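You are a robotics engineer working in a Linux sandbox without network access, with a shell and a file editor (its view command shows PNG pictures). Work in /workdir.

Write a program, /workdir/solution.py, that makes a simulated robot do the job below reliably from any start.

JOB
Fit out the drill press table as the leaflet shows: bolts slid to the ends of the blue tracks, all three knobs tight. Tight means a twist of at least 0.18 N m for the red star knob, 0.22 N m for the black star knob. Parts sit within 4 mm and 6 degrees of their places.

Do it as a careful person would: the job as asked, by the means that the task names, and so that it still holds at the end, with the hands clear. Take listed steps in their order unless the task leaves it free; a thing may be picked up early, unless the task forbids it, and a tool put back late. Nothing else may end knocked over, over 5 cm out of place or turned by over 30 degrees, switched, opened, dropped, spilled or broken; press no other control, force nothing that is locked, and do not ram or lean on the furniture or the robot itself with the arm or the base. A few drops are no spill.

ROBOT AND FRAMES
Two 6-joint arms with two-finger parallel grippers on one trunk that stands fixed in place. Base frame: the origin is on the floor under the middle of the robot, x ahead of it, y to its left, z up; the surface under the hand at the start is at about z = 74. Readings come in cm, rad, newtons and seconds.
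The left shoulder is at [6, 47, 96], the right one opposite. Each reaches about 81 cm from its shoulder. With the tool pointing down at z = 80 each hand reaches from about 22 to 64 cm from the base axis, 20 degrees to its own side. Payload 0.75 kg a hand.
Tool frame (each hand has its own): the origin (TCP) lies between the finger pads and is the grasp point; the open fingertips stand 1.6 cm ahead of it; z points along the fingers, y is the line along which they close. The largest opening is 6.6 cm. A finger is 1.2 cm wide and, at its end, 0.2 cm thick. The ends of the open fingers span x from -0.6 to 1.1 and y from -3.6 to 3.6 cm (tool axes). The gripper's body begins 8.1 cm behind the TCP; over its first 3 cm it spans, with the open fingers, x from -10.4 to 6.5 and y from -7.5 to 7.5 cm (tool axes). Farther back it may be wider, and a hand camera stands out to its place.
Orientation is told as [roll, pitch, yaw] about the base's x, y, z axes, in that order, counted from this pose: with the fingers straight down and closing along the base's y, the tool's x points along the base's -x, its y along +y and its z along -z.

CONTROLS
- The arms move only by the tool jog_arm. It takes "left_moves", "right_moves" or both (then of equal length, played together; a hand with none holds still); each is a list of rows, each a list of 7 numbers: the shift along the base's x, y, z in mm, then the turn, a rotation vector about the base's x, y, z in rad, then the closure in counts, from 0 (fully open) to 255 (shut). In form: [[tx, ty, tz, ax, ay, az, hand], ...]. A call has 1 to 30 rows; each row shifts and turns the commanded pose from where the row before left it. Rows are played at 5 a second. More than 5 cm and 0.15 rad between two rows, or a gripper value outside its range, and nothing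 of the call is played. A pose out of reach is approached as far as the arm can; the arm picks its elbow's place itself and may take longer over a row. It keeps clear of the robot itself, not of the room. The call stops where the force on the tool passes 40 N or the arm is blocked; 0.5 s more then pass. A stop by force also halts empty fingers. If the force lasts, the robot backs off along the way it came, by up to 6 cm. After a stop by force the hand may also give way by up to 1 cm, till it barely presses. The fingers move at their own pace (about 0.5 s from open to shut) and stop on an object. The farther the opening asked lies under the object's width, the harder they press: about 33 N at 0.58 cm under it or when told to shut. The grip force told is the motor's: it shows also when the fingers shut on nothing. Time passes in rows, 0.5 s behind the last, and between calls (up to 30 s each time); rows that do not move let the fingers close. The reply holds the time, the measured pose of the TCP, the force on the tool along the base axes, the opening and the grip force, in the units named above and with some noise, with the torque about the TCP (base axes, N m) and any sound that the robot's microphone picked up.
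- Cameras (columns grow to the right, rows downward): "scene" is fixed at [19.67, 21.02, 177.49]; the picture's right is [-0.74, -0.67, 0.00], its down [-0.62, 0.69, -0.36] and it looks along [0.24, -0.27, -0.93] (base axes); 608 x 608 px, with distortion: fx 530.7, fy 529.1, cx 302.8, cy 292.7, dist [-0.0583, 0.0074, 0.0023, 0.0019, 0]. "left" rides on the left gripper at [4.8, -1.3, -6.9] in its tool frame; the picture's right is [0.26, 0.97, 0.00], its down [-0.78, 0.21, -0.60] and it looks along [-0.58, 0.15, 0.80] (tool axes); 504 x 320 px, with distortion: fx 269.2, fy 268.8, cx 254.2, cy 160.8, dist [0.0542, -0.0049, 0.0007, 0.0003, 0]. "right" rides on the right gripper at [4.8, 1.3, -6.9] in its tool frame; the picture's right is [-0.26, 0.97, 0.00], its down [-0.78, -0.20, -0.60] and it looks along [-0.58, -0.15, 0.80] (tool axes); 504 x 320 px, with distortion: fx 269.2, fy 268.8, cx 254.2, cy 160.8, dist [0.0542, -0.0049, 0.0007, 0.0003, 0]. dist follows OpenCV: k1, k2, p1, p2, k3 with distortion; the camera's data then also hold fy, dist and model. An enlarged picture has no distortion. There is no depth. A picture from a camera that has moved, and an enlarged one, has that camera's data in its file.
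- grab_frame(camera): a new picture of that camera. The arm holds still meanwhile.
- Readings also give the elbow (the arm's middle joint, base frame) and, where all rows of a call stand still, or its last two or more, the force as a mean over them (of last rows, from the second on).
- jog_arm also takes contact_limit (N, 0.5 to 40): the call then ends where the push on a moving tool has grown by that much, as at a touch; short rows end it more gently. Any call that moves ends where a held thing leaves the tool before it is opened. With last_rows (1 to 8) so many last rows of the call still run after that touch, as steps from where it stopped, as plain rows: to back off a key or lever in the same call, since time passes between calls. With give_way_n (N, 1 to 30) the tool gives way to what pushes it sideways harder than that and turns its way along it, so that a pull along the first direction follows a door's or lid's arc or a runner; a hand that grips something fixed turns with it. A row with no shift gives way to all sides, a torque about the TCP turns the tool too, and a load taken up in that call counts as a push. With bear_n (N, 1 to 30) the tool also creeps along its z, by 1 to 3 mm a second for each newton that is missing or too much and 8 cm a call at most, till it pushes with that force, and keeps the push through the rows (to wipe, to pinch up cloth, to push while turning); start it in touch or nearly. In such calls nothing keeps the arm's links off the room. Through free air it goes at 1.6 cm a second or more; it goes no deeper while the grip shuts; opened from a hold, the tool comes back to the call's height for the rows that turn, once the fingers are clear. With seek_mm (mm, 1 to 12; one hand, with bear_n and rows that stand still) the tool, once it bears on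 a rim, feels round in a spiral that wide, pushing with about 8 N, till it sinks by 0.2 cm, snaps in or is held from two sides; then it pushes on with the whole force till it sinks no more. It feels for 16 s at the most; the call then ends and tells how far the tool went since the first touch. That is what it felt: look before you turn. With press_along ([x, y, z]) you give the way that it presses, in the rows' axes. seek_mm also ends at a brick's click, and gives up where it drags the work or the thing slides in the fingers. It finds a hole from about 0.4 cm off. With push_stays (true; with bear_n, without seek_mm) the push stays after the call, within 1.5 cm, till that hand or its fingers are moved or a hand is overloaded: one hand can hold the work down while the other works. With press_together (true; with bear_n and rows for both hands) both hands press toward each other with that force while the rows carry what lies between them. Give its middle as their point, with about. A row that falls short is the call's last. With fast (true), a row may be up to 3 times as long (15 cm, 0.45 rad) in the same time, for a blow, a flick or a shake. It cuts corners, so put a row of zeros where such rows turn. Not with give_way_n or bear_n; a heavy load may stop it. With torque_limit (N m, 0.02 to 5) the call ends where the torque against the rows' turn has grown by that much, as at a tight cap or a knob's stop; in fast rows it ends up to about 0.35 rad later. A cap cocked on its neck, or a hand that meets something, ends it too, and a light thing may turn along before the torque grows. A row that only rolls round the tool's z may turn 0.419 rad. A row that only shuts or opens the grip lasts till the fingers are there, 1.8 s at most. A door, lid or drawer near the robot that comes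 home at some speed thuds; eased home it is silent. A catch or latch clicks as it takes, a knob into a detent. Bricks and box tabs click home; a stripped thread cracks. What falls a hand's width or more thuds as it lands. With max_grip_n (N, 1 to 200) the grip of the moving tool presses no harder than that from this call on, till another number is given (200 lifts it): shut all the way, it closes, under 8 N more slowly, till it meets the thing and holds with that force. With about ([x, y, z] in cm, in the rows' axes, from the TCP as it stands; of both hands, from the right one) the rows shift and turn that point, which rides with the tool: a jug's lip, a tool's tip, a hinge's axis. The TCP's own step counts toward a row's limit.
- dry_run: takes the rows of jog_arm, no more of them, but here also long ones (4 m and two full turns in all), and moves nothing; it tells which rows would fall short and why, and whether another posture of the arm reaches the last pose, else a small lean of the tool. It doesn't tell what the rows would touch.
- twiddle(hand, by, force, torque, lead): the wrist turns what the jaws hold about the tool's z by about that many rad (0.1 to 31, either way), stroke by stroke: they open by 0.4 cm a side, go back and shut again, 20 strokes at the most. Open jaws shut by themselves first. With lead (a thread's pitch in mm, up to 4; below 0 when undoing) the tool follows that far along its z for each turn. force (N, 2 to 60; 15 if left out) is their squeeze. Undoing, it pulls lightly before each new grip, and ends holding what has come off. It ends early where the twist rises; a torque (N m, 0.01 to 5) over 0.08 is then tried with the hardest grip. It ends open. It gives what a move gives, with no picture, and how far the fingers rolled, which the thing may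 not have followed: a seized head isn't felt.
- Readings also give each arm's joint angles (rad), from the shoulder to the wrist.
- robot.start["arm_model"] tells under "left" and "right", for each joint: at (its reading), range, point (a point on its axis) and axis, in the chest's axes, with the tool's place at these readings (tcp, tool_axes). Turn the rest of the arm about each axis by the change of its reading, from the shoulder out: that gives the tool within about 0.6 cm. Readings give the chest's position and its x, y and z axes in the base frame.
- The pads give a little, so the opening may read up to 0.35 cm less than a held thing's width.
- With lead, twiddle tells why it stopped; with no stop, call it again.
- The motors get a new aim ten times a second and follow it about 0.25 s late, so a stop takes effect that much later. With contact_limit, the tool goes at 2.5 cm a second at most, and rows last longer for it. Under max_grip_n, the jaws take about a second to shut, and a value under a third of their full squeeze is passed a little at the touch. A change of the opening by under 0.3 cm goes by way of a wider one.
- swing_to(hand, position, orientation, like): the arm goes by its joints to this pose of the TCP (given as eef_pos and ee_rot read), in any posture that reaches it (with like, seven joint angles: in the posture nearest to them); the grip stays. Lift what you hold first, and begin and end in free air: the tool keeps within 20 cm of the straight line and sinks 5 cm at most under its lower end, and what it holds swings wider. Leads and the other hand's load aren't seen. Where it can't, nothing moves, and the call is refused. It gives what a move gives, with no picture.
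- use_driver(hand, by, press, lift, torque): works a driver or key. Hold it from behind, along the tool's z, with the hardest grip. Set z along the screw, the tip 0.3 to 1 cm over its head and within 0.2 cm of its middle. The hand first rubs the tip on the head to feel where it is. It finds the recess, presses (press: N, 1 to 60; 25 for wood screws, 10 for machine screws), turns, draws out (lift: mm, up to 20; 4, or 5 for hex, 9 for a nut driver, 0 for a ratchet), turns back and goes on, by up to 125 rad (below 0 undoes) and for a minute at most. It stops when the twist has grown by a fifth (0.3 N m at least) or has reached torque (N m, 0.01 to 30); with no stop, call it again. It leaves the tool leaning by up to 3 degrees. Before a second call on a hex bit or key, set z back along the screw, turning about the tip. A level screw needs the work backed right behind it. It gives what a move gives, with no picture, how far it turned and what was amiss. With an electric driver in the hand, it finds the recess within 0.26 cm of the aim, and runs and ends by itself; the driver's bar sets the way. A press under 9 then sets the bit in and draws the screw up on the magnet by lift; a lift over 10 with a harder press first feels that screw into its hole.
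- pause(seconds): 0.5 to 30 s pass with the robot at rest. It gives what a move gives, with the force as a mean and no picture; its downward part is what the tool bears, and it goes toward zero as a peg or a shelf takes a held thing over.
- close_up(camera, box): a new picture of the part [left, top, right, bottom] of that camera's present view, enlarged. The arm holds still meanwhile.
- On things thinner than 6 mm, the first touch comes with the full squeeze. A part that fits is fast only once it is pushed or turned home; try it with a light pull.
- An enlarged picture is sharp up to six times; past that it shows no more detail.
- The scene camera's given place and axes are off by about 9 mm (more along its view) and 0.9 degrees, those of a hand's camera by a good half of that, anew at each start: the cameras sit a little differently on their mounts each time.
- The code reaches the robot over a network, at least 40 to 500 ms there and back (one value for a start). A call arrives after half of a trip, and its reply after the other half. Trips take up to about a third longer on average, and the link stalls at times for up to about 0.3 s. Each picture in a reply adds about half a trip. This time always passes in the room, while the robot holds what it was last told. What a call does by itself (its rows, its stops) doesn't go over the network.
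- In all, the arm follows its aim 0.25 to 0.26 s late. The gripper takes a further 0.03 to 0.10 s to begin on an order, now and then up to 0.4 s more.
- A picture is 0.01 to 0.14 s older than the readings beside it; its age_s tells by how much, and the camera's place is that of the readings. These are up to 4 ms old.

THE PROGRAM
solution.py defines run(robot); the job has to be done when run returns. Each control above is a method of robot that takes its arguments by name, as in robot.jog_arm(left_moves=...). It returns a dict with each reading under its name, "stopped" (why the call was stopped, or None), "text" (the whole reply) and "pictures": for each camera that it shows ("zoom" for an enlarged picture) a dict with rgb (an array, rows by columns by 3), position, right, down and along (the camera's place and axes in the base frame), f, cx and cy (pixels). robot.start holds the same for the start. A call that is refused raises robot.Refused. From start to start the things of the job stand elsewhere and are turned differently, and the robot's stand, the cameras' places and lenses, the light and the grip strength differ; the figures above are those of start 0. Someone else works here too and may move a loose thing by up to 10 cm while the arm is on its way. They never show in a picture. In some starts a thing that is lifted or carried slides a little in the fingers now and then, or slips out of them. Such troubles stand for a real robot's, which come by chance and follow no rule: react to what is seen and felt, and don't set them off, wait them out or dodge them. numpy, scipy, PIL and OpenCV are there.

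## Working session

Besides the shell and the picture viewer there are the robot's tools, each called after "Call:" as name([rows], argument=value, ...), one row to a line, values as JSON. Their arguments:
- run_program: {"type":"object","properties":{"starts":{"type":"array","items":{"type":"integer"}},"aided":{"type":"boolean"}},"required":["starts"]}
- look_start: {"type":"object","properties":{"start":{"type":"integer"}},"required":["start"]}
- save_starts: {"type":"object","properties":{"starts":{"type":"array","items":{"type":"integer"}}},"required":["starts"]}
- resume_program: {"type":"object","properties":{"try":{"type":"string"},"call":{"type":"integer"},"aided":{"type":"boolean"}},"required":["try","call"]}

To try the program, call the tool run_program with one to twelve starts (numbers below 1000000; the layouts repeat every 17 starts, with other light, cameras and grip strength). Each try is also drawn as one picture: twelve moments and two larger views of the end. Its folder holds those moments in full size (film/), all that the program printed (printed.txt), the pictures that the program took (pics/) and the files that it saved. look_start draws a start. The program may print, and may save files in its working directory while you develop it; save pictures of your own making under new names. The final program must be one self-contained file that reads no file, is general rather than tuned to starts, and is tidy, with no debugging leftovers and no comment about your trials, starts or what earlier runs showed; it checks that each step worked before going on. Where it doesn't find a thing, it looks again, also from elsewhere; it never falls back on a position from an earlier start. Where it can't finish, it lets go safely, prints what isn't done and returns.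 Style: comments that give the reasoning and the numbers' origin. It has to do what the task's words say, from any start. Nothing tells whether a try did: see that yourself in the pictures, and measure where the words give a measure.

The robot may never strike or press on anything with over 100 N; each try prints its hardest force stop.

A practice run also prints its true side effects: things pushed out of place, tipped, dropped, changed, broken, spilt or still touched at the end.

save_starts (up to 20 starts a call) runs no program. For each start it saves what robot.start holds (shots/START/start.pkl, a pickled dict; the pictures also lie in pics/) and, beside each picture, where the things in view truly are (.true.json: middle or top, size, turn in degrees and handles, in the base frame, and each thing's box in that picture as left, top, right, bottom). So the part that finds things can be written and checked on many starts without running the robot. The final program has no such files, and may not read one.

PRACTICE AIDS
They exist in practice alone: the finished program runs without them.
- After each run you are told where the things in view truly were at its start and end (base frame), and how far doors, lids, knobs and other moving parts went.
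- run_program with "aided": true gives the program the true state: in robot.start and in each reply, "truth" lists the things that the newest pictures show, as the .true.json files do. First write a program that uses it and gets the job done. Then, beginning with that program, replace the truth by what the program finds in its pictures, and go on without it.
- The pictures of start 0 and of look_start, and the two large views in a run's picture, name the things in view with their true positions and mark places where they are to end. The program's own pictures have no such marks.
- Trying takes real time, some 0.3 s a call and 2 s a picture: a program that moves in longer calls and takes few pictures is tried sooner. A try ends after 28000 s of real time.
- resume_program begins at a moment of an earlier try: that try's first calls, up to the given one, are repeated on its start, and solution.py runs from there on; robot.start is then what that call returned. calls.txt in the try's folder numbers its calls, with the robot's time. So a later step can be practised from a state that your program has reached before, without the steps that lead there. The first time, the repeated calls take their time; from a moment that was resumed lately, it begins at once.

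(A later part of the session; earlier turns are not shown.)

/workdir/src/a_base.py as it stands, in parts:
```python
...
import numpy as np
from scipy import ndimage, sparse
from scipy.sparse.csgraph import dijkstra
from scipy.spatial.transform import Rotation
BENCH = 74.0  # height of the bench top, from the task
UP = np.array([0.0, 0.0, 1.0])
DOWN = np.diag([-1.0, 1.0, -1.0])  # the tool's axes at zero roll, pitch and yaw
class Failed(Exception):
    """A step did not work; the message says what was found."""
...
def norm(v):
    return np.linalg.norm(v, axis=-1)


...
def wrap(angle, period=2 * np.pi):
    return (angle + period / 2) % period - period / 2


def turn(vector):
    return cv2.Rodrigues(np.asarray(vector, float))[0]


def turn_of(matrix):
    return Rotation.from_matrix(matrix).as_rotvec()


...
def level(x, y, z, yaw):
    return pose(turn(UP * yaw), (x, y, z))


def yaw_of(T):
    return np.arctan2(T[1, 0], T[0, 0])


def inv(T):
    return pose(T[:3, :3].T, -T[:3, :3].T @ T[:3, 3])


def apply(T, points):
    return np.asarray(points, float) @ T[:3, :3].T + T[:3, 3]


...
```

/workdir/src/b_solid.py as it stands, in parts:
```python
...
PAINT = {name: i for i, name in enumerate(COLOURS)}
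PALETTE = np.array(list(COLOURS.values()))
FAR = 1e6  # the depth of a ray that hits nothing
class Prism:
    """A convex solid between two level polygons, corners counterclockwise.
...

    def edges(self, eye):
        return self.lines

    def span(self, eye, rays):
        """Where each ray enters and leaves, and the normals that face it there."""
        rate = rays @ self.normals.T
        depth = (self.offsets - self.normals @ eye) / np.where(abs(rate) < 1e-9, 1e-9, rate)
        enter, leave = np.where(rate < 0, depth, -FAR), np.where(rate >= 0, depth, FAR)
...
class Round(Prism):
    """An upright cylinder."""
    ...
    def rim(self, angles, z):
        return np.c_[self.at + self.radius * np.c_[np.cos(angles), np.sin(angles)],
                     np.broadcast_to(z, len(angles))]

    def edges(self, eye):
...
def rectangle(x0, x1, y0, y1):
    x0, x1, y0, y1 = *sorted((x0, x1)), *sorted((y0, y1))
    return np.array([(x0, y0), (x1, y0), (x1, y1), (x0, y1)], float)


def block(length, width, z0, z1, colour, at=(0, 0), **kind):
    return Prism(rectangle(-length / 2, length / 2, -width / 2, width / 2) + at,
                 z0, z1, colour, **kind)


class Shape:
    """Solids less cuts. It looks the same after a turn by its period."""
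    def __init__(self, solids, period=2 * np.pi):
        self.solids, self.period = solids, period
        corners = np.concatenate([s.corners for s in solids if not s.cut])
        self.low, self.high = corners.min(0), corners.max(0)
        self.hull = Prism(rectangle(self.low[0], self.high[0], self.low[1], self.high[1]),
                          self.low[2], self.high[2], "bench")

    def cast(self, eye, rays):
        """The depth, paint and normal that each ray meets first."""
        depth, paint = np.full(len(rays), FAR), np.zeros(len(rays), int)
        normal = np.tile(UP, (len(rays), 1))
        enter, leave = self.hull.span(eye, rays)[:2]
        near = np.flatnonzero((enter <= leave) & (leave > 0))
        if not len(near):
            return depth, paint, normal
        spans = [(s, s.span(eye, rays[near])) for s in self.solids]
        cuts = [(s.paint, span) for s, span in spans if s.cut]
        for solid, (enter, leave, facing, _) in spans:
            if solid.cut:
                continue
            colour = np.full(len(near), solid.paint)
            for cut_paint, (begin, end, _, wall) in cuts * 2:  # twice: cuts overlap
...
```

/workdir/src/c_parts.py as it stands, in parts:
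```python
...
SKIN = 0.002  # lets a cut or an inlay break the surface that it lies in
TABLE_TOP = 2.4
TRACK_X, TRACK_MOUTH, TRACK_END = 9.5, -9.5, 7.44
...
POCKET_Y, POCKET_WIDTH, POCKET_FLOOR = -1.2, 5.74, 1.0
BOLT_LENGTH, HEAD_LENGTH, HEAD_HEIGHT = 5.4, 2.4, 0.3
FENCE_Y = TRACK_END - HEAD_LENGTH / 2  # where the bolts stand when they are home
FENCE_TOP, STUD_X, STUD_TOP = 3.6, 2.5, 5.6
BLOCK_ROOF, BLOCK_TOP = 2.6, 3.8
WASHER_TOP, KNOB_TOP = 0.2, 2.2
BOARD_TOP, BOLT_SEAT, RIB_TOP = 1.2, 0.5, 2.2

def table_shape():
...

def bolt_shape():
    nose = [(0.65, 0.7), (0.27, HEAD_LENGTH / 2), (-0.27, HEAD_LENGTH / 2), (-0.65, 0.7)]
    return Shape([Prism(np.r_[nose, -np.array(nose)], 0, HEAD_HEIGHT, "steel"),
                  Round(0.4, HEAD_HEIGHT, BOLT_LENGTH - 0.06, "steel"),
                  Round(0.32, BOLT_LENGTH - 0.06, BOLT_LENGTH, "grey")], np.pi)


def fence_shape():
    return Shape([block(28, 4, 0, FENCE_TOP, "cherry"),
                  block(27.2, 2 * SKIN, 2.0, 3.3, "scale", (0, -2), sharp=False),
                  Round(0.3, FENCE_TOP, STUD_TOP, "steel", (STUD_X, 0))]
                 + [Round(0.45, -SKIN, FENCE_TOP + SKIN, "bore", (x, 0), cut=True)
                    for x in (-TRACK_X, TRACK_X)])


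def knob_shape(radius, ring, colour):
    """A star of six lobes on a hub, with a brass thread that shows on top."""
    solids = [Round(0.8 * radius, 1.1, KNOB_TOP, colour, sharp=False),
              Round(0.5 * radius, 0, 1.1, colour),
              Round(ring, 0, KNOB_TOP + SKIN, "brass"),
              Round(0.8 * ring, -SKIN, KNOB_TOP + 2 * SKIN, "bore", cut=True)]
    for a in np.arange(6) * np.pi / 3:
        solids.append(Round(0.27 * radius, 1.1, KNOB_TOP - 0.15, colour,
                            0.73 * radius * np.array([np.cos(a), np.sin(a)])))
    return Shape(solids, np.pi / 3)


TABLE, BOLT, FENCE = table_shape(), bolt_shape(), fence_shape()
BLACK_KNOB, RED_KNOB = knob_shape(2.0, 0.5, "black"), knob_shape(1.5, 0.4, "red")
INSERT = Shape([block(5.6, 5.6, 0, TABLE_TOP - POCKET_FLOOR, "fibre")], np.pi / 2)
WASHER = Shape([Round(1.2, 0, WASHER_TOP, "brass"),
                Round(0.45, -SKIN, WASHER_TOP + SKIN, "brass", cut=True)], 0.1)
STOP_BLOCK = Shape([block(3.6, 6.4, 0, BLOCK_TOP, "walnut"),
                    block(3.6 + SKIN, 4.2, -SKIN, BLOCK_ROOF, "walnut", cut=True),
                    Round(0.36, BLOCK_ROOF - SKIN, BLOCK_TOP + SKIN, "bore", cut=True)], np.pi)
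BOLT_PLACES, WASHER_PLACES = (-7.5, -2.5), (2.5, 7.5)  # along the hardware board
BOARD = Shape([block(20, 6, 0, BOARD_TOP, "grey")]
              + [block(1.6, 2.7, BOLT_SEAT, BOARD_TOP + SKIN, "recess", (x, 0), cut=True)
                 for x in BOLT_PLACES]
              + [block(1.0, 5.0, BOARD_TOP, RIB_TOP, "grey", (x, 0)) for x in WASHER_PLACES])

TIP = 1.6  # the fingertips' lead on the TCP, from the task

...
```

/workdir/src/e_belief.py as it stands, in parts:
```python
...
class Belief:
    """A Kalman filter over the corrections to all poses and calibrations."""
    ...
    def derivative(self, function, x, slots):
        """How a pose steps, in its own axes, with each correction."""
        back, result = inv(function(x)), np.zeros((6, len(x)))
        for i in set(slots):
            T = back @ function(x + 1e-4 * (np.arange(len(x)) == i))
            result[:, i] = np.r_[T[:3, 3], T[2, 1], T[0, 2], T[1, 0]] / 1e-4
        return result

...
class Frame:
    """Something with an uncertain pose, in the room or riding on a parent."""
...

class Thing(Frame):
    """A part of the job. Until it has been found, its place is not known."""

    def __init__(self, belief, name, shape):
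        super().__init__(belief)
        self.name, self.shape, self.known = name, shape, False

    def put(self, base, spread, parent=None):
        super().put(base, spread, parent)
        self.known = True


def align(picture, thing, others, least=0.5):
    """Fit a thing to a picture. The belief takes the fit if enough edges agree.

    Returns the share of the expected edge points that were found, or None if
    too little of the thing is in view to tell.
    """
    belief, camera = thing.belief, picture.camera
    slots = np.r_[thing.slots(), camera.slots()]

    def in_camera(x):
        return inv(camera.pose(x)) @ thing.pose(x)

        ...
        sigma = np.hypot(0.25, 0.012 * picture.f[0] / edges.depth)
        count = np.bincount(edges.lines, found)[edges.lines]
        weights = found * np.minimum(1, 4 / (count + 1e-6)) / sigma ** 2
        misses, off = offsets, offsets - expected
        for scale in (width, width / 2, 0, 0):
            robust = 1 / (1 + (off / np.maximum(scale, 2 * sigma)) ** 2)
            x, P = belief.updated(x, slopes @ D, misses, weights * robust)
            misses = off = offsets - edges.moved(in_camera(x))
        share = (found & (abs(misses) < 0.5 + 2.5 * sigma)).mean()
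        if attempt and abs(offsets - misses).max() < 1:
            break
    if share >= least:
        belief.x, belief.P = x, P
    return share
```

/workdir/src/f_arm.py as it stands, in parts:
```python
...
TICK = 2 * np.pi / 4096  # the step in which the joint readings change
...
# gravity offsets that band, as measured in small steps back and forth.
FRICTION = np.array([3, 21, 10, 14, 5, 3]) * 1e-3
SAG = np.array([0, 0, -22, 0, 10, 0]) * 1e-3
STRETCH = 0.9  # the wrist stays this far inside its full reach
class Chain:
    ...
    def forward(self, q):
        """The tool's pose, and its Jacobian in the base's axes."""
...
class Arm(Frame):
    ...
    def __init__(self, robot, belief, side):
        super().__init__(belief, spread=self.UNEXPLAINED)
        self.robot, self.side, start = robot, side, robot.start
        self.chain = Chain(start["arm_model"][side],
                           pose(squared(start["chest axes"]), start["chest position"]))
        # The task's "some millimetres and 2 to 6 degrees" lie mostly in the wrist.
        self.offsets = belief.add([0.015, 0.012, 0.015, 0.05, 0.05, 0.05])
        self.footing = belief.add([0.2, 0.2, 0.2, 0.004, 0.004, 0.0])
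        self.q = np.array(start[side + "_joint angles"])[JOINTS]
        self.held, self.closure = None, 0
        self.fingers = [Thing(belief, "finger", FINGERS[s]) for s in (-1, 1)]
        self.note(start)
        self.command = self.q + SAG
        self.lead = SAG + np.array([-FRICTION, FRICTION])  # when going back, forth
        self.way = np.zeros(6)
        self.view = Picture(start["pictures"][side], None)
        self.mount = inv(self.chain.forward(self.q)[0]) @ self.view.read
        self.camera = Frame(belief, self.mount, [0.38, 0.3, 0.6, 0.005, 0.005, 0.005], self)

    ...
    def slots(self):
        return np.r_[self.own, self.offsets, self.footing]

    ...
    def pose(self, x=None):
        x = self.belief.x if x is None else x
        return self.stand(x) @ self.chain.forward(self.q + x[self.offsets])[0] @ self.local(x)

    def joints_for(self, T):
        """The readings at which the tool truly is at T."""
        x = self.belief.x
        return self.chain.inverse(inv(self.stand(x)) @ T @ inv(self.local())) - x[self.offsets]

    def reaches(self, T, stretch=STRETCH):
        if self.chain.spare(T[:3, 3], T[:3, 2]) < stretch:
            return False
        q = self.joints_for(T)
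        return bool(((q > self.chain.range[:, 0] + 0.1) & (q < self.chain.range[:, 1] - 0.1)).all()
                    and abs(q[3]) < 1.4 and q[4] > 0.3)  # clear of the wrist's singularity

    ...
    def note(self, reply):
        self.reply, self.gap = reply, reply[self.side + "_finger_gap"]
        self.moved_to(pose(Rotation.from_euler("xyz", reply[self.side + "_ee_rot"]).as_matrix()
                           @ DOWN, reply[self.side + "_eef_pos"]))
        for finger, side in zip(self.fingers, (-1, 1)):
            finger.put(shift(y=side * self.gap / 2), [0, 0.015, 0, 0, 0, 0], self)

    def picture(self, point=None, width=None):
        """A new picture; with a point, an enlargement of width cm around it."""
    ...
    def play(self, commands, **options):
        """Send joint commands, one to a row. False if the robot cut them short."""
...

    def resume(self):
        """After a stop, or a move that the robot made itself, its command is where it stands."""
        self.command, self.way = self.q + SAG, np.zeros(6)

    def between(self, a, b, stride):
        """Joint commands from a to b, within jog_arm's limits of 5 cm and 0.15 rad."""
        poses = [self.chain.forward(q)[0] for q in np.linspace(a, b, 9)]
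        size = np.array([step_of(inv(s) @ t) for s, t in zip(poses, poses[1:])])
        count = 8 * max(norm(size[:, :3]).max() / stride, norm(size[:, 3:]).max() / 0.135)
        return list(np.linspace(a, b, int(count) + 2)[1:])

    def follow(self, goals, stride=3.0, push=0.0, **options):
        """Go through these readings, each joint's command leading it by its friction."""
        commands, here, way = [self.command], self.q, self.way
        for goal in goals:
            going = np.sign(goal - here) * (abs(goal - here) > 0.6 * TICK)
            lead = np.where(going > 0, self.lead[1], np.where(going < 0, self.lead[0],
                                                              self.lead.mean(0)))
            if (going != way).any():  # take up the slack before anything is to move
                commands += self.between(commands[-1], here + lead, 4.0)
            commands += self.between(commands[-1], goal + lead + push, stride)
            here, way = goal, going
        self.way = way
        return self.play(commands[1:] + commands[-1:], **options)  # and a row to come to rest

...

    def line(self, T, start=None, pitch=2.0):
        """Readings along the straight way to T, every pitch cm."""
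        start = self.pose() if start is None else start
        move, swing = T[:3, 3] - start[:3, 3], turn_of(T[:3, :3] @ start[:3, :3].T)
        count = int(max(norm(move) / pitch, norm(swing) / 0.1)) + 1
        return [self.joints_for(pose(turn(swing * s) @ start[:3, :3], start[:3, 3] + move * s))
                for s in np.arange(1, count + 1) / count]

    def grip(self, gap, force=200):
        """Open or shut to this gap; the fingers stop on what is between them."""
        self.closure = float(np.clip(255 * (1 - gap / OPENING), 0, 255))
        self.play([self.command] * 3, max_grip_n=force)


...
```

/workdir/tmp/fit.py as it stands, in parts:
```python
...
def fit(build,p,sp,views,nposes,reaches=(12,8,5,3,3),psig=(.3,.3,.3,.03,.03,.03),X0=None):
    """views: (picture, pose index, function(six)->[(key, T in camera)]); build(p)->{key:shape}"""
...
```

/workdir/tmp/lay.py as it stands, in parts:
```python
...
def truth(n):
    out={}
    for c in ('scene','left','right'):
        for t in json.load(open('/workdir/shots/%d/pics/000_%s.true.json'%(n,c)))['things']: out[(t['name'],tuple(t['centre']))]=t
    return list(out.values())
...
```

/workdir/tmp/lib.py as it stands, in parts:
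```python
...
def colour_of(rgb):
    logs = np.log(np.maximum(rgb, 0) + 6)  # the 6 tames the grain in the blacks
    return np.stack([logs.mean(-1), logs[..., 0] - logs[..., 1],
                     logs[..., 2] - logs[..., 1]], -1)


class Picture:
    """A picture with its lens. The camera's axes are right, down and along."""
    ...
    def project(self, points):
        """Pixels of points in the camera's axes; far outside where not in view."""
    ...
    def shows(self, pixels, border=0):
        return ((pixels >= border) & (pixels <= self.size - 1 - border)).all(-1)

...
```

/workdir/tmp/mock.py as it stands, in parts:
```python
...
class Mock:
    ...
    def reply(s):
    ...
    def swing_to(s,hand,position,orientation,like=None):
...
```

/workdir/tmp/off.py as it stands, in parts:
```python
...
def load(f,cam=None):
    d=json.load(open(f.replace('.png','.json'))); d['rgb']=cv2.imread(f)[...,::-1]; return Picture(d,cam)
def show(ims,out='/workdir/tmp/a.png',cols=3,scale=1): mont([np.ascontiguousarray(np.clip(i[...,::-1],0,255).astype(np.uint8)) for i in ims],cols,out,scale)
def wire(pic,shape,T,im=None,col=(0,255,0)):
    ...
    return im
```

View /workdir/tmp/a.png

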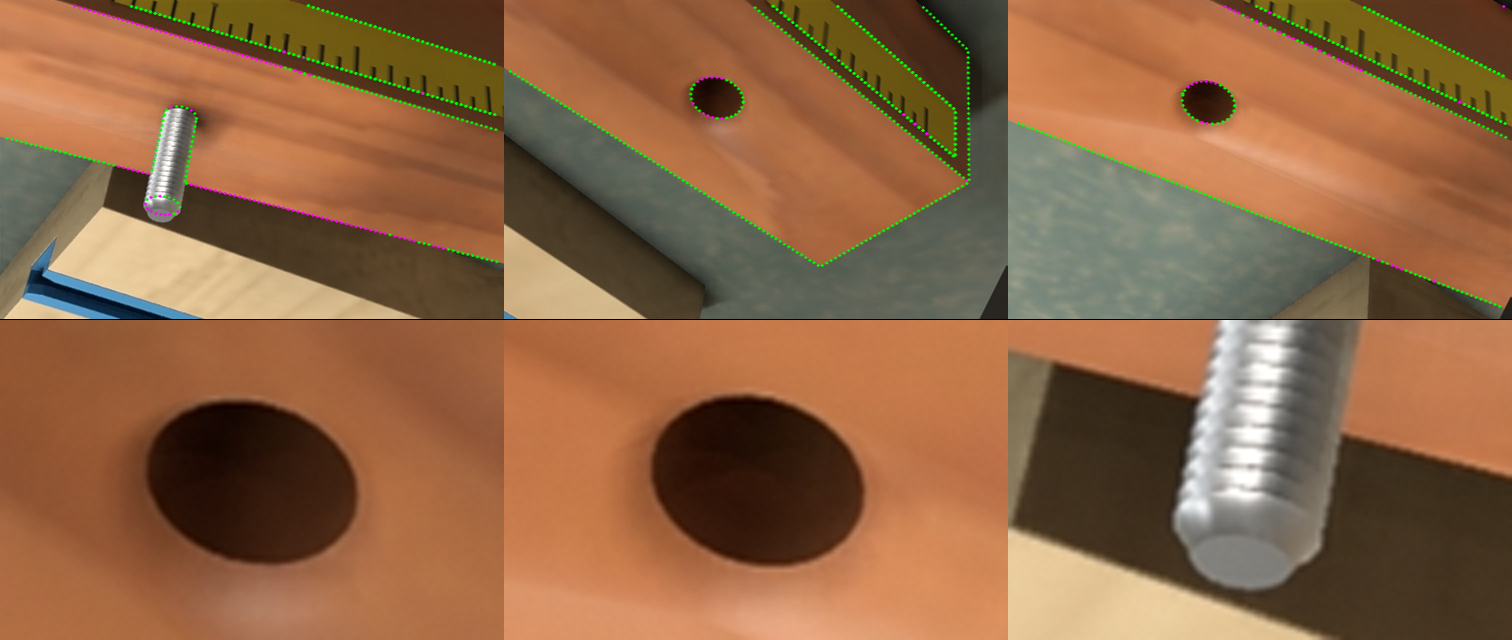

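```bash
cd /workdir
python3 - <<'E'
s=open('src/c_parts.py').read()
a=s.index('def bolt_shape'); b=s.index('TIP = 1.6')
s=s[:a]+'''def bolt_shape():
    nose = [(0.65, 0.75), (0.25, HEAD_LENGTH / 2), (-0.25, HEAD_LENGTH / 2), (-0.65, 0.75)]
    return Shape([Prism(np.r_[nose, -np.array(nose)], 0, HEAD_HEIGHT, "steel"),
                  Round(0.395, HEAD_HEIGHT, BOLT_LENGTH - 0.1, "steel"),
                  Round(0.3, BOLT_LENGTH - 0.1, BOLT_LENGTH, "steel")], np.pi)


def fence_shape():
    solids = [block(28, 4, 0, FENCE_TOP, "cherry"),
              block(27.2, 2 * SKIN, 2.04, 3.26, "scale", (0, -2)),
              Round(0.29, FENCE_TOP, STUD_TOP - 0.1, "steel", (STUD_X, 0)),
              Round(0.2, STUD_TOP - 0.1, STUD_TOP, "steel", (STUD_X, 0))]
    ring, sunk = Round(1, 0, 1, "bore").rim(np.arange(8) * np.pi / 4, 0)[:, :2], FENCE_TOP - 0.18
    for at in ((-TRACK_X, 0), (TRACK_X, 0)):  # the holes are countersunk
        solids += [Prism(at + 0.5 * ring, sunk - SKIN, FENCE_TOP + SKIN, "cherry",
                         top=at + 0.75 * ring, cut=True, sharp=False),
                   Round(0.455, -SKIN, sunk, "bore", at, cut=True)]
    return Shape(solids)


def knob_shape(radius, ring, colour):
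    """A star of six lobes on a hub, with a brass thread that shows on top."""
    solids = [Round(0.8 * radius, 1.1, KNOB_TOP, colour, sharp=False),
              Round(0.9, 0, 1.1, colour),
              Round(ring, 0, KNOB_TOP + SKIN, "brass"),
              Round(0.79 * ring, -SKIN, KNOB_TOP + 2 * SKIN, "bore", cut=True)]
    for a in np.arange(6) * np.pi / 3:
        solids.append(Round(0.24 * radius, 1.1, KNOB_TOP - 0.13, colour,
                            0.76 * radius * np.array([np.cos(a), np.sin(a)])))
    return Shape(solids, np.pi / 3)


TABLE, BOLT, FENCE = table_shape(), bolt_shape(), fence_shape()
BLACK_KNOB, RED_KNOB = knob_shape(2.0, 0.57, "black"), knob_shape(1.5, 0.445, "red")
INSERT = Shape([block(5.6, 5.6, 0, TABLE_TOP - POCKET_FLOOR, "fibre")], np.pi / 2)
WASHER = Shape([Round(1.2, 0, WASHER_TOP, "brass"),
                Round(0.47, -SKIN, WASHER_TOP + SKIN, "brass", cut=True)], np.pi / 12)
STOP_BLOCK = Shape([block(3.6, 6.4, 0, BLOCK_TOP, "walnut"),
                    block(3.6 + SKIN, 4.2, -SKIN, BLOCK_ROOF, "walnut", cut=True),
                    Round(0.365, BLOCK_ROOF - SKIN, BLOCK_TOP + SKIN, "bore", cut=True)], np.pi)
BOLT_PLACES, WASHER_PLACES = (-7.5, -2.5), (2.5, 7.5)  # along the hardware board
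BOARD = Shape([block(20, 6, 0, BOARD_TOP, "grey")]
              + [block(1.52, 2.62, BOLT_SEAT, BOARD_TOP + SKIN, "recess", (x, 0), cut=True)
                 for x in BOLT_PLACES]
              + [block(0.96, 5.0, BOARD_TOP, RIB_TOP, "grey", (x, 0)) for x in WASHER_PLACES])
LEAFLET = Shape([Prism(rectangle(-21, 21, -9.65, 9.65), 0, 26.5, "paper",  # a tent card
                       top=rectangle(-21, 21, -0.1, 0.1))], np.pi)

'''+s[b:]
s=s.replace("WASHER_TOP, KNOB_TOP = 0.2, 2.2","WASHER_TOP, KNOB_TOP = 0.25, 2.2").replace("BOARD_TOP, BOLT_SEAT, RIB_TOP = 1.2","BOARD_TOP, BOLT_SEAT, RIB_TOP = 1.4").replace("BLOCK_ROOF, BLOCK_TOP = 2.6,","BLOCK_ROOF, BLOCK_TOP = 2.62,").replace("= 5.4, 2.4, 0.3","= 5.4, 2.4, 0.35")
s=s.rstrip('\n')+'''
# The gripper's body, as the task gives it, and the camera on its side.
HAND = [Prism(rectangle(-10.4, 6.5, -7.5, 7.5), -22, -8.1, "finger"),
        Prism(rectangle(2.8, 7.0, -3.5, 3.5), -8.1, -6.0, "finger")]

'''
open('src/c_parts.py','w').write(s)

s=open('src/b_solid.py').read()
s=s.replace('''    def edges(self, eye):
        return self.lines
''','''    def edges(self, eye):
        return self.lines

    def distance(self, points):
        """A lower bound on the nearest point's distance; below zero if one is inside."""
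        return (points @ self.normals.T - self.offsets).max(1).min(initial=FAR)
''',1)
s=s.replace('''                          self.low[2], self.high[2], "bench")

''','''                          self.low[2], self.high[2], "bench")
        self.radius = norm(corners[:, :2]).max()
        self.top = self.from_above(min(0.8, self.radius / 5), 0)[0]

    def from_above(self, pitch, border):
        """Points on the top surface, their paints, and the points of the border around."""
        axes = [np.linspace(a - border + 0.01, b + border - 0.01,
                            int((b - a + 2 * border) / pitch) + 2)
                for a, b in zip(self.low[:2], self.high[:2])]
        grid = np.stack(np.meshgrid(*axes, [0.0]), -1).reshape(-1, 3)
        depth, paint, _ = self.cast(1e4 * UP, grid / 1e4 - UP)
        hit = depth < FAR
        grid[hit, 2] = 1e4 - depth[hit]
        return grid[hit], paint[hit], grid[~hit]

''')
open('src/b_solid.py','w').write(s)

s=open('src/e_belief.py').read()
a=s.index('class Thing'); b=s.index('def align')
s=s[:a]+'''class Thing(Frame):
    """A part of the job. Until it has been found, its place is not known."""

    def __init__(self, belief, name, shape):
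        super().__init__(belief)
        self.name, self.shape, self.known = name, shape, False

    def put(self, base, spread, parent=None):
        super().put(base, spread, parent)
        self.known = True

    def hand_to(self, parent, spread):
        """Stay where it is, and ride on another parent from now on."""
        self.put(inv(parent.pose()) @ self.pose() if parent else self.pose(), spread, parent)

    def doubt(self, frame):
        """The standard deviation of its place, as seen from that frame."""
        D = self.belief.derivative(lambda x: inv(frame.pose(x)) @ self.pose(x), self.belief.x,
                                   np.r_[self.slots(), frame.slots()])[:3]
        return np.sqrt(np.trace(D @ self.belief.P @ D.T))


'''+s[b:]
s=s.replace('''        share = (found & (abs(misses) < 0.5 + 2.5 * sigma)).mean()
''','''        # Long edges count less in the share, so that a part slid along them is noticed.
        share = np.average(found & (abs(misses) < 0.5 + 2.5 * sigma),
                           weights=np.bincount(edges.lines)[edges.lines] ** -0.5)
''')
open('src/e_belief.py','w').write(s)

s=open('src/f_arm.py').read()
s=s.replace('''FRICTION = np.array([3, 21, 10, 14, 5, 3]) * 1e-3
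SAG = np.array([0, 0, -22, 0, 10, 0]) * 1e-3''','''FRICTION = np.array([1.5, 20, 4, 2, 2, 2]) * 1e-3
SAG = np.array([0, -21, -7, 0, 0, 0]) * 1e-3''')
s=s.replace("self.command = self.q + SAG\n        self.lead","self.command = self.q\n        self.lead")
a=s.index('    def resume(self)'); b=s.index('    def between')
s=s[:a]+'''    def resume(self):
        """After a stop, the robot takes the pose that it reads as its command."""
        self.command, self.way = self.q, np.zeros(6)

    def swing(self, q):
        """Go to these readings by the robot's own way, which also sets its command anew."""
        T = self.chain.forward(q)[0]
        self.note(self.robot.swing_to(
            hand=self.side, position=T[:3, 3].tolist(), like=np.insert(q, 2, 0).tolist(),
            orientation=Rotation.from_matrix(T[:3, :3] @ DOWN).as_euler("xyz").tolist()))
        self.command, self.way = self.q if self.reply["stopped"] else q, np.zeros(6)

'''+s[b:]
a=s.index('    def follow(self'); b=s.index('    def line(self')
s=s[:a]+'''    def follow(self, goals, stride=4.0, **options):
        """Go through these readings, each joint's command leading it by its friction."""
        commands, here, lead = [self.command], self.q, self.command - self.q
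        for goal in goals:
            self.way = np.sign(goal - here) * (abs(goal - here) > 0.5 * TICK)
            before, lead = lead, np.choose(self.way.astype(int) + 1,
                                           [self.lead[0], lead, self.lead[1]])
            if abs(lead - before).max() > 0.015 and abs(goal - here).max() < 0.2:
                commands += self.between(commands[-1], here + lead, 4.5)  # take up the slack
            commands += self.between(commands[-1], goal + lead, stride)
            here = goal
        return self.play(commands[1:] + commands[-1:], **options)  # and a row to come to rest

    def learn(self):
        """Draw the lead of the joints that were to move towards the lag that they show."""
        lag = np.clip(self.command - self.q, SAG - FRICTION - 0.02, SAG + FRICTION + 0.02)
        for joint in np.flatnonzero(self.way):
            side = int(self.way[joint] > 0)
            change = lag[joint] - self.lead[side, joint]
            self.lead[side, joint] += 0.6 * change
            self.lead[1 - side, joint] += 0.2 * change
        self.lead = 0.97 * self.lead + 0.03 * (SAG + np.array([-FRICTION, FRICTION]))

    def miss(self, T, point):
        """How far a point of the tool has still to go, and the tool to turn, to get to T."""
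        now = self.pose()
        return np.r_[apply(T, point) - apply(now, point), turn_of(T[:3, :3] @ now[:3, :3].T)]

    def settle(self, T, point=(0, 0, TIP), tolerance=0.1, tries=10):
        """Bring a point of the tool to its place at T, by the readings.

        The joints move in jumps of up to a millimetre and a half. So those that
        are nearly right stay, and the others make up for them. The tolerance is
        one length, or one for each axis of the room.
        """
        allowed = np.r_[np.broadcast_to(tolerance, 3), [0.008 + 0.05 * np.min(tolerance)] * 3]
        for _ in range(tries):
            miss = self.miss(T, point)
            if (abs(miss) < allowed).all():
                break
            change = self.joints_for(T) - self.q
            if norm(miss[:3]) < 0.5:
                now, J = self.chain.forward(self.q + self.belief.x[self.offsets])
                J[:3] += np.cross(J[3:].T, now[:3, :3] @ point).T
                A, moving = J / allowed[:, None], np.ones(6, bool)
                for _ in range(3):
                    B = A * moving
                    change = np.linalg.solve(B.T @ B + 2e3 * np.eye(6), B.T @ (miss / allowed))
                    moving &= abs(change) > TICK * np.array([0.5, 0.5, 0.8, 1.5, 1, 2])
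                change *= moving
            if not change.any() or not self.follow([self.q + change], 1.5):
                break
            self.learn()
        return bool((abs(self.miss(T, point)) < allowed).all())

'''+s[b:]
s=s.replace("self.play([self.command] * 3, max_grip_n=force)","self.play([self.command] * 4, max_grip_n=force)")
s=s.replace("and abs(q[3]) < 1.4 and q[4] > 0.3)","and abs(q[3]) < 1.9 and q[4] > 0.3)")
open('src/f_arm.py','w').write(s)
E
cat > src/g_search.py <<'E'

# ---------------------------------------------------------------- search

class Survey:
    """One picture, laid flat on a grid over the bench, to find things anywhere in it."""

    PITCH = 0.5
    GRID = np.stack(np.meshgrid(np.arange(12, 92, PITCH), np.arange(-75, 80, PITCH), [0.0],
                                indexing="ij"), -1)[:, :, 0]

    def __init__(self, picture):
        self.picture, self.layers = picture, {}
        self.back = inv(picture.camera.pose())
        # The mat is the commonest colour in the middle of the bench. Its brightness
        # is followed from place to place, as the light falls off.
        colour, seen = self.layer(0)
        middle = seen & (abs(self.GRID[..., 0] - 45) < 20) & (abs(self.GRID[..., 1]) < 55)
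        sample = colour[middle & (colour[..., 1] < 0.1)][::7]
        if len(sample) < 50:
            raise Failed("the picture does not show the bench")
        guesses = sample[::len(sample) // 50]
        near = (abs(sample - guesses[:, None]) < (0.2, 0.04, 0.04)).all(-1)
        self.mat = sample[near[near.sum(1).argmax()]].mean(0)
        self.bare = seen & (abs(colour - self.mat) < (0.6, 0.08, 0.08)).all(-1)
        self.light = (ndimage.gaussian_filter((colour[..., 0] - self.mat[0]) * self.bare, 12)
                      / (ndimage.gaussian_filter(self.bare * 1.0, 12) + 0.02))

    def layer(self, height):
        """The colours over the grid at this height, and where the picture shows them."""
        if height not in self.layers:
            pixels = self.picture.project(apply(self.back, self.GRID + (BENCH + height) * UP))
            self.layers[height] = colour_of(self.picture.sample(pixels)), self.picture.shows(pixels)
        return self.layers[height]

    def likeness(self, paint, height):
        colour, seen = self.layer(height)
        off = colour - self.mat - PALETTE[paint, :3]
        off[..., 0] -= self.light
        hue = 0.06 + 0.25 * abs(PALETTE[paint, 1:3]).max()
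        return np.where(seen, 1 / (1 + ((off / (1.3 * PALETTE[paint, 3], hue, hue)) ** 2).sum(-1)
                                   ** 2 / 4), 0.2).astype(np.float32)

    def candidates(self, shape, floor=0.0, count=4):
        """Likely poses of a shape: its colours from above, with other colours around."""
        points, paints, border = shape.from_above(min(0.5, shape.radius / 8), 1.2)
        away, nearest = cKDTree(points[:, :2]).query(border[:, :2])
        border[:, 2] = points[nearest, 2]
        main = np.bincount(paints).argmax()
        groups = [(p, points[paints == p], min(1, 8 * (paints == p).mean())) for p in set(paints)]
        groups += [(main, border[away > 0.6], -1), (PAINT["bench"], border[away > 0.6], 0.6)]
        draws, probes, maps = np.random.default_rng(0), [], {}
        pad = int((shape.radius + 3) / self.PITCH)
        for paint, places, weight in groups:
            places = draws.permutation(places)[:int(60 * abs(weight)) + 1]
            for place in places:
                key = paint, round(floor + place[2])
                if key not in maps:
                    maps[key] = np.pad(self.likeness(*key), pad)
                probes.append((maps[key], place, np.float32(weight / len(places))))
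        rows, columns = self.GRID.shape[:2]
        best, yaws = np.full((rows, columns), -FAR), np.zeros((rows, columns))
        for yaw in np.arange(0, shape.period, 0.7 / shape.radius / (1 + (shape.radius < 3))):
            score, R = np.zeros((rows, columns), np.float32), turn(UP * yaw)
            for likeness, place, weight in probes:
                i, j = pad + np.rint((R @ place)[:2] / self.PITCH).astype(int)
                score += weight * likeness[i:i + rows, j:j + columns]
            yaws[score > best], best = yaw, np.maximum(best, score)
        peaks = np.argwhere((best == ndimage.maximum_filter(best, 9)) & (best > 0.45))
        return [level(*self.GRID[i, j, :2], BENCH + floor, yaws[i, j])
                for i, j in sorted(peaks, key=lambda peak: -best[tuple(peak)])[:count]]

    def bench(self):
        """The outline of the bench: the hull of the largest stretch of bare mat."""
        labels = ndimage.label(ndimage.binary_opening(self.bare, iterations=2))[0]
        largest = labels == np.bincount(labels.ravel())[1:].argmax() + 1
        corners = self.GRID[largest, :2]
        return ConvexHull(corners).equations

E
sed -i 's/^from scipy import ndimage, sparse/from scipy import ndimage/; s/^from scipy.sparse.csgraph import dijkstra/from scipy.spatial import ConvexHull, cKDTree/' src/a_base.py; ./build.sh; cd tmp; cat > det.py <<'E'
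from lay import *
import time
S={'table':TABLE,'insert':INSERT,'fence':FENCE,'block':STOP_BLOCK,'black':BLACK_KNOB,'red':RED_KNOB,'board':BOARD,'leaflet':LEAFLET}
ims=[]
for n in range(17):
    st=pickle.load(open('../shots/%d/start.pkl'%n,'rb')); b=Belief(); pic=Picture(st['pictures']['scene'],None); pic.camera=Frame(b,pic.read,[1]*3+[.015]*3)
    t0=time.time(); sv=Survey(pic); out=[]; im=pic.rgb.astype(np.uint8).copy()
    for k,s in S.items():
        C=sv.candidates(s)
        for T in C[:2 if k=='black' else 1]: im=wire(pic,s,inv(pic.read)@T,im,(255,0,255))
        for t in truth(n):
            if k in t['name'] and not (k=='fence' and 'leaf' in t['name']):
                d=[norm(T[:2,3]-t['centre'][:2]) for T in C]; i=int(np.argmin(d)) if C else -1
                out.append('%s:%s'%(k[:3],'MISS' if not C or d[i]>4.5 else '%d/%.0f/%.0f'%(i,d[i],np.degrees(wrap(yaw_of(C[i])-np.radians(t['yaw']),s.period)))))
    E=sv.bench(); print(n,'%.0fs'%(time.time()-t0),*out,'edge %.0f'%min(x for x in range(10,50) if (E@[x,0,1]).max()<0)); ims.append(im)
show(ims,cols=6,scale=.5)
E
python3 det.py
```

```text
0 9s tab:0/2/2 ins:0/2/11 fen:0/2/-179 blo:0/2/-6 bla:1/2/0 bla:0/2/3 red:0/3/-1 boa:0/2/1 edge 26
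1 9s tab:0/1/179 ins:2/4/13 fen:0/0/1 blo:MISS bla:0/1/-19 bla:1/1/23 red:0/1/1 boa:0/1/1 edge 27
2 9s tab:0/1/-0 ins:0/1/-0 fen:0/1/-1 blo:0/1/2 bla:0/1/-3 bla:1/2/-11 red:0/2/-7 boa:0/1/-4 edge 21
3 10s tab:0/0/0 ins:0/1/3 fen:0/0/179 blo:0/0/-1 bla:1/1/9 bla:0/1/16 red:0/1/13 boa:0/0/-1 edge 26
4 9s tab:2/2/-88 ins:0/3/-1 fen:0/3/180 blo:0/3/2 bla:0/4/-21 bla:MISS red:0/4/16 boa:2/2/179 edge 26
5 9s tab:0/1/-0 ins:0/1/1 fen:1/2/-0 blo:0/1/5 bla:MISS bla:2/0/-6 red:0/1/25 boa:0/2/-178 edge 26
6 10s tab:0/1/178 ins:0/1/-0 fen:0/2/180 blo:0/1/-4 bla:1/3/21 bla:0/2/-29 red:0/1/29 boa:0/2/0 lea:0/4/-10 edge 20
7 9s tab:0/2/-1 ins:0/0/3 fen:0/1/0 blo:0/1/-2 bla:1/2/-12 bla:0/2/-29 red:0/2/18 boa:0/2/0 edge 26
8 9s tab:MISS ins:2/0/25 fen:0/0/179 blo:MISS bla:1/0/-25 bla:0/0/20 red:0/0/-5 boa:0/0/-3 lea:2/4/-1 edge 27
9 11s tab:3/4/136 ins:MISS fen:MISS blo:MISS bla:0/4/14 bla:1/4/7 red:0/4/-6 boa:2/3/-0 edge 41
10 10s tab:0/3/-1 ins:0/3/5 fen:0/4/-1 blo:0/4/-3 bla:MISS bla:MISS red:MISS boa:0/4/-2 edge 29
11 10s tab:0/1/0 ins:0/1/0 fen:1/2/179 blo:0/1/3 bla:1/1/16 bla:3/1/-18 red:0/1/-26 boa:0/2/-180 edge 27
12 11s tab:0/1/-0 ins:0/0/9 fen:0/1/1 blo:0/1/-3 bla:2/4/-24 bla:0/1/-21 red:0/0/-8 boa:0/1/-0 edge 27
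13 10s tab:0/4/-1 ins:0/4/3 fen:0/4/178 blo:0/4/-2 bla:0/4/23 bla:1/4/-9 red:MISS boa:0/4/-1 edge 35
14 10s tab:0/2/0 ins:0/2/7 fen:0/1/-1 blo:0/2/-5 bla:0/1/10 bla:MISS red:0/1/3 boa:0/2/-2 edge 28
15 13s tab:0/2/180 ins:0/2/0 fen:1/3/176 blo:0/2/-5 bla:1/2/0 bla:0/2/-12 red:0/2/-10 boa:0/2/0 edge 27
16 10s tab:0/1/1 ins:0/2/1 fen:0/1/-0 blo:1/1/-30 bla:1/1/22 bla:0/1/-21 red:0/1/-4 boa:0/1/-2 edge 27
```

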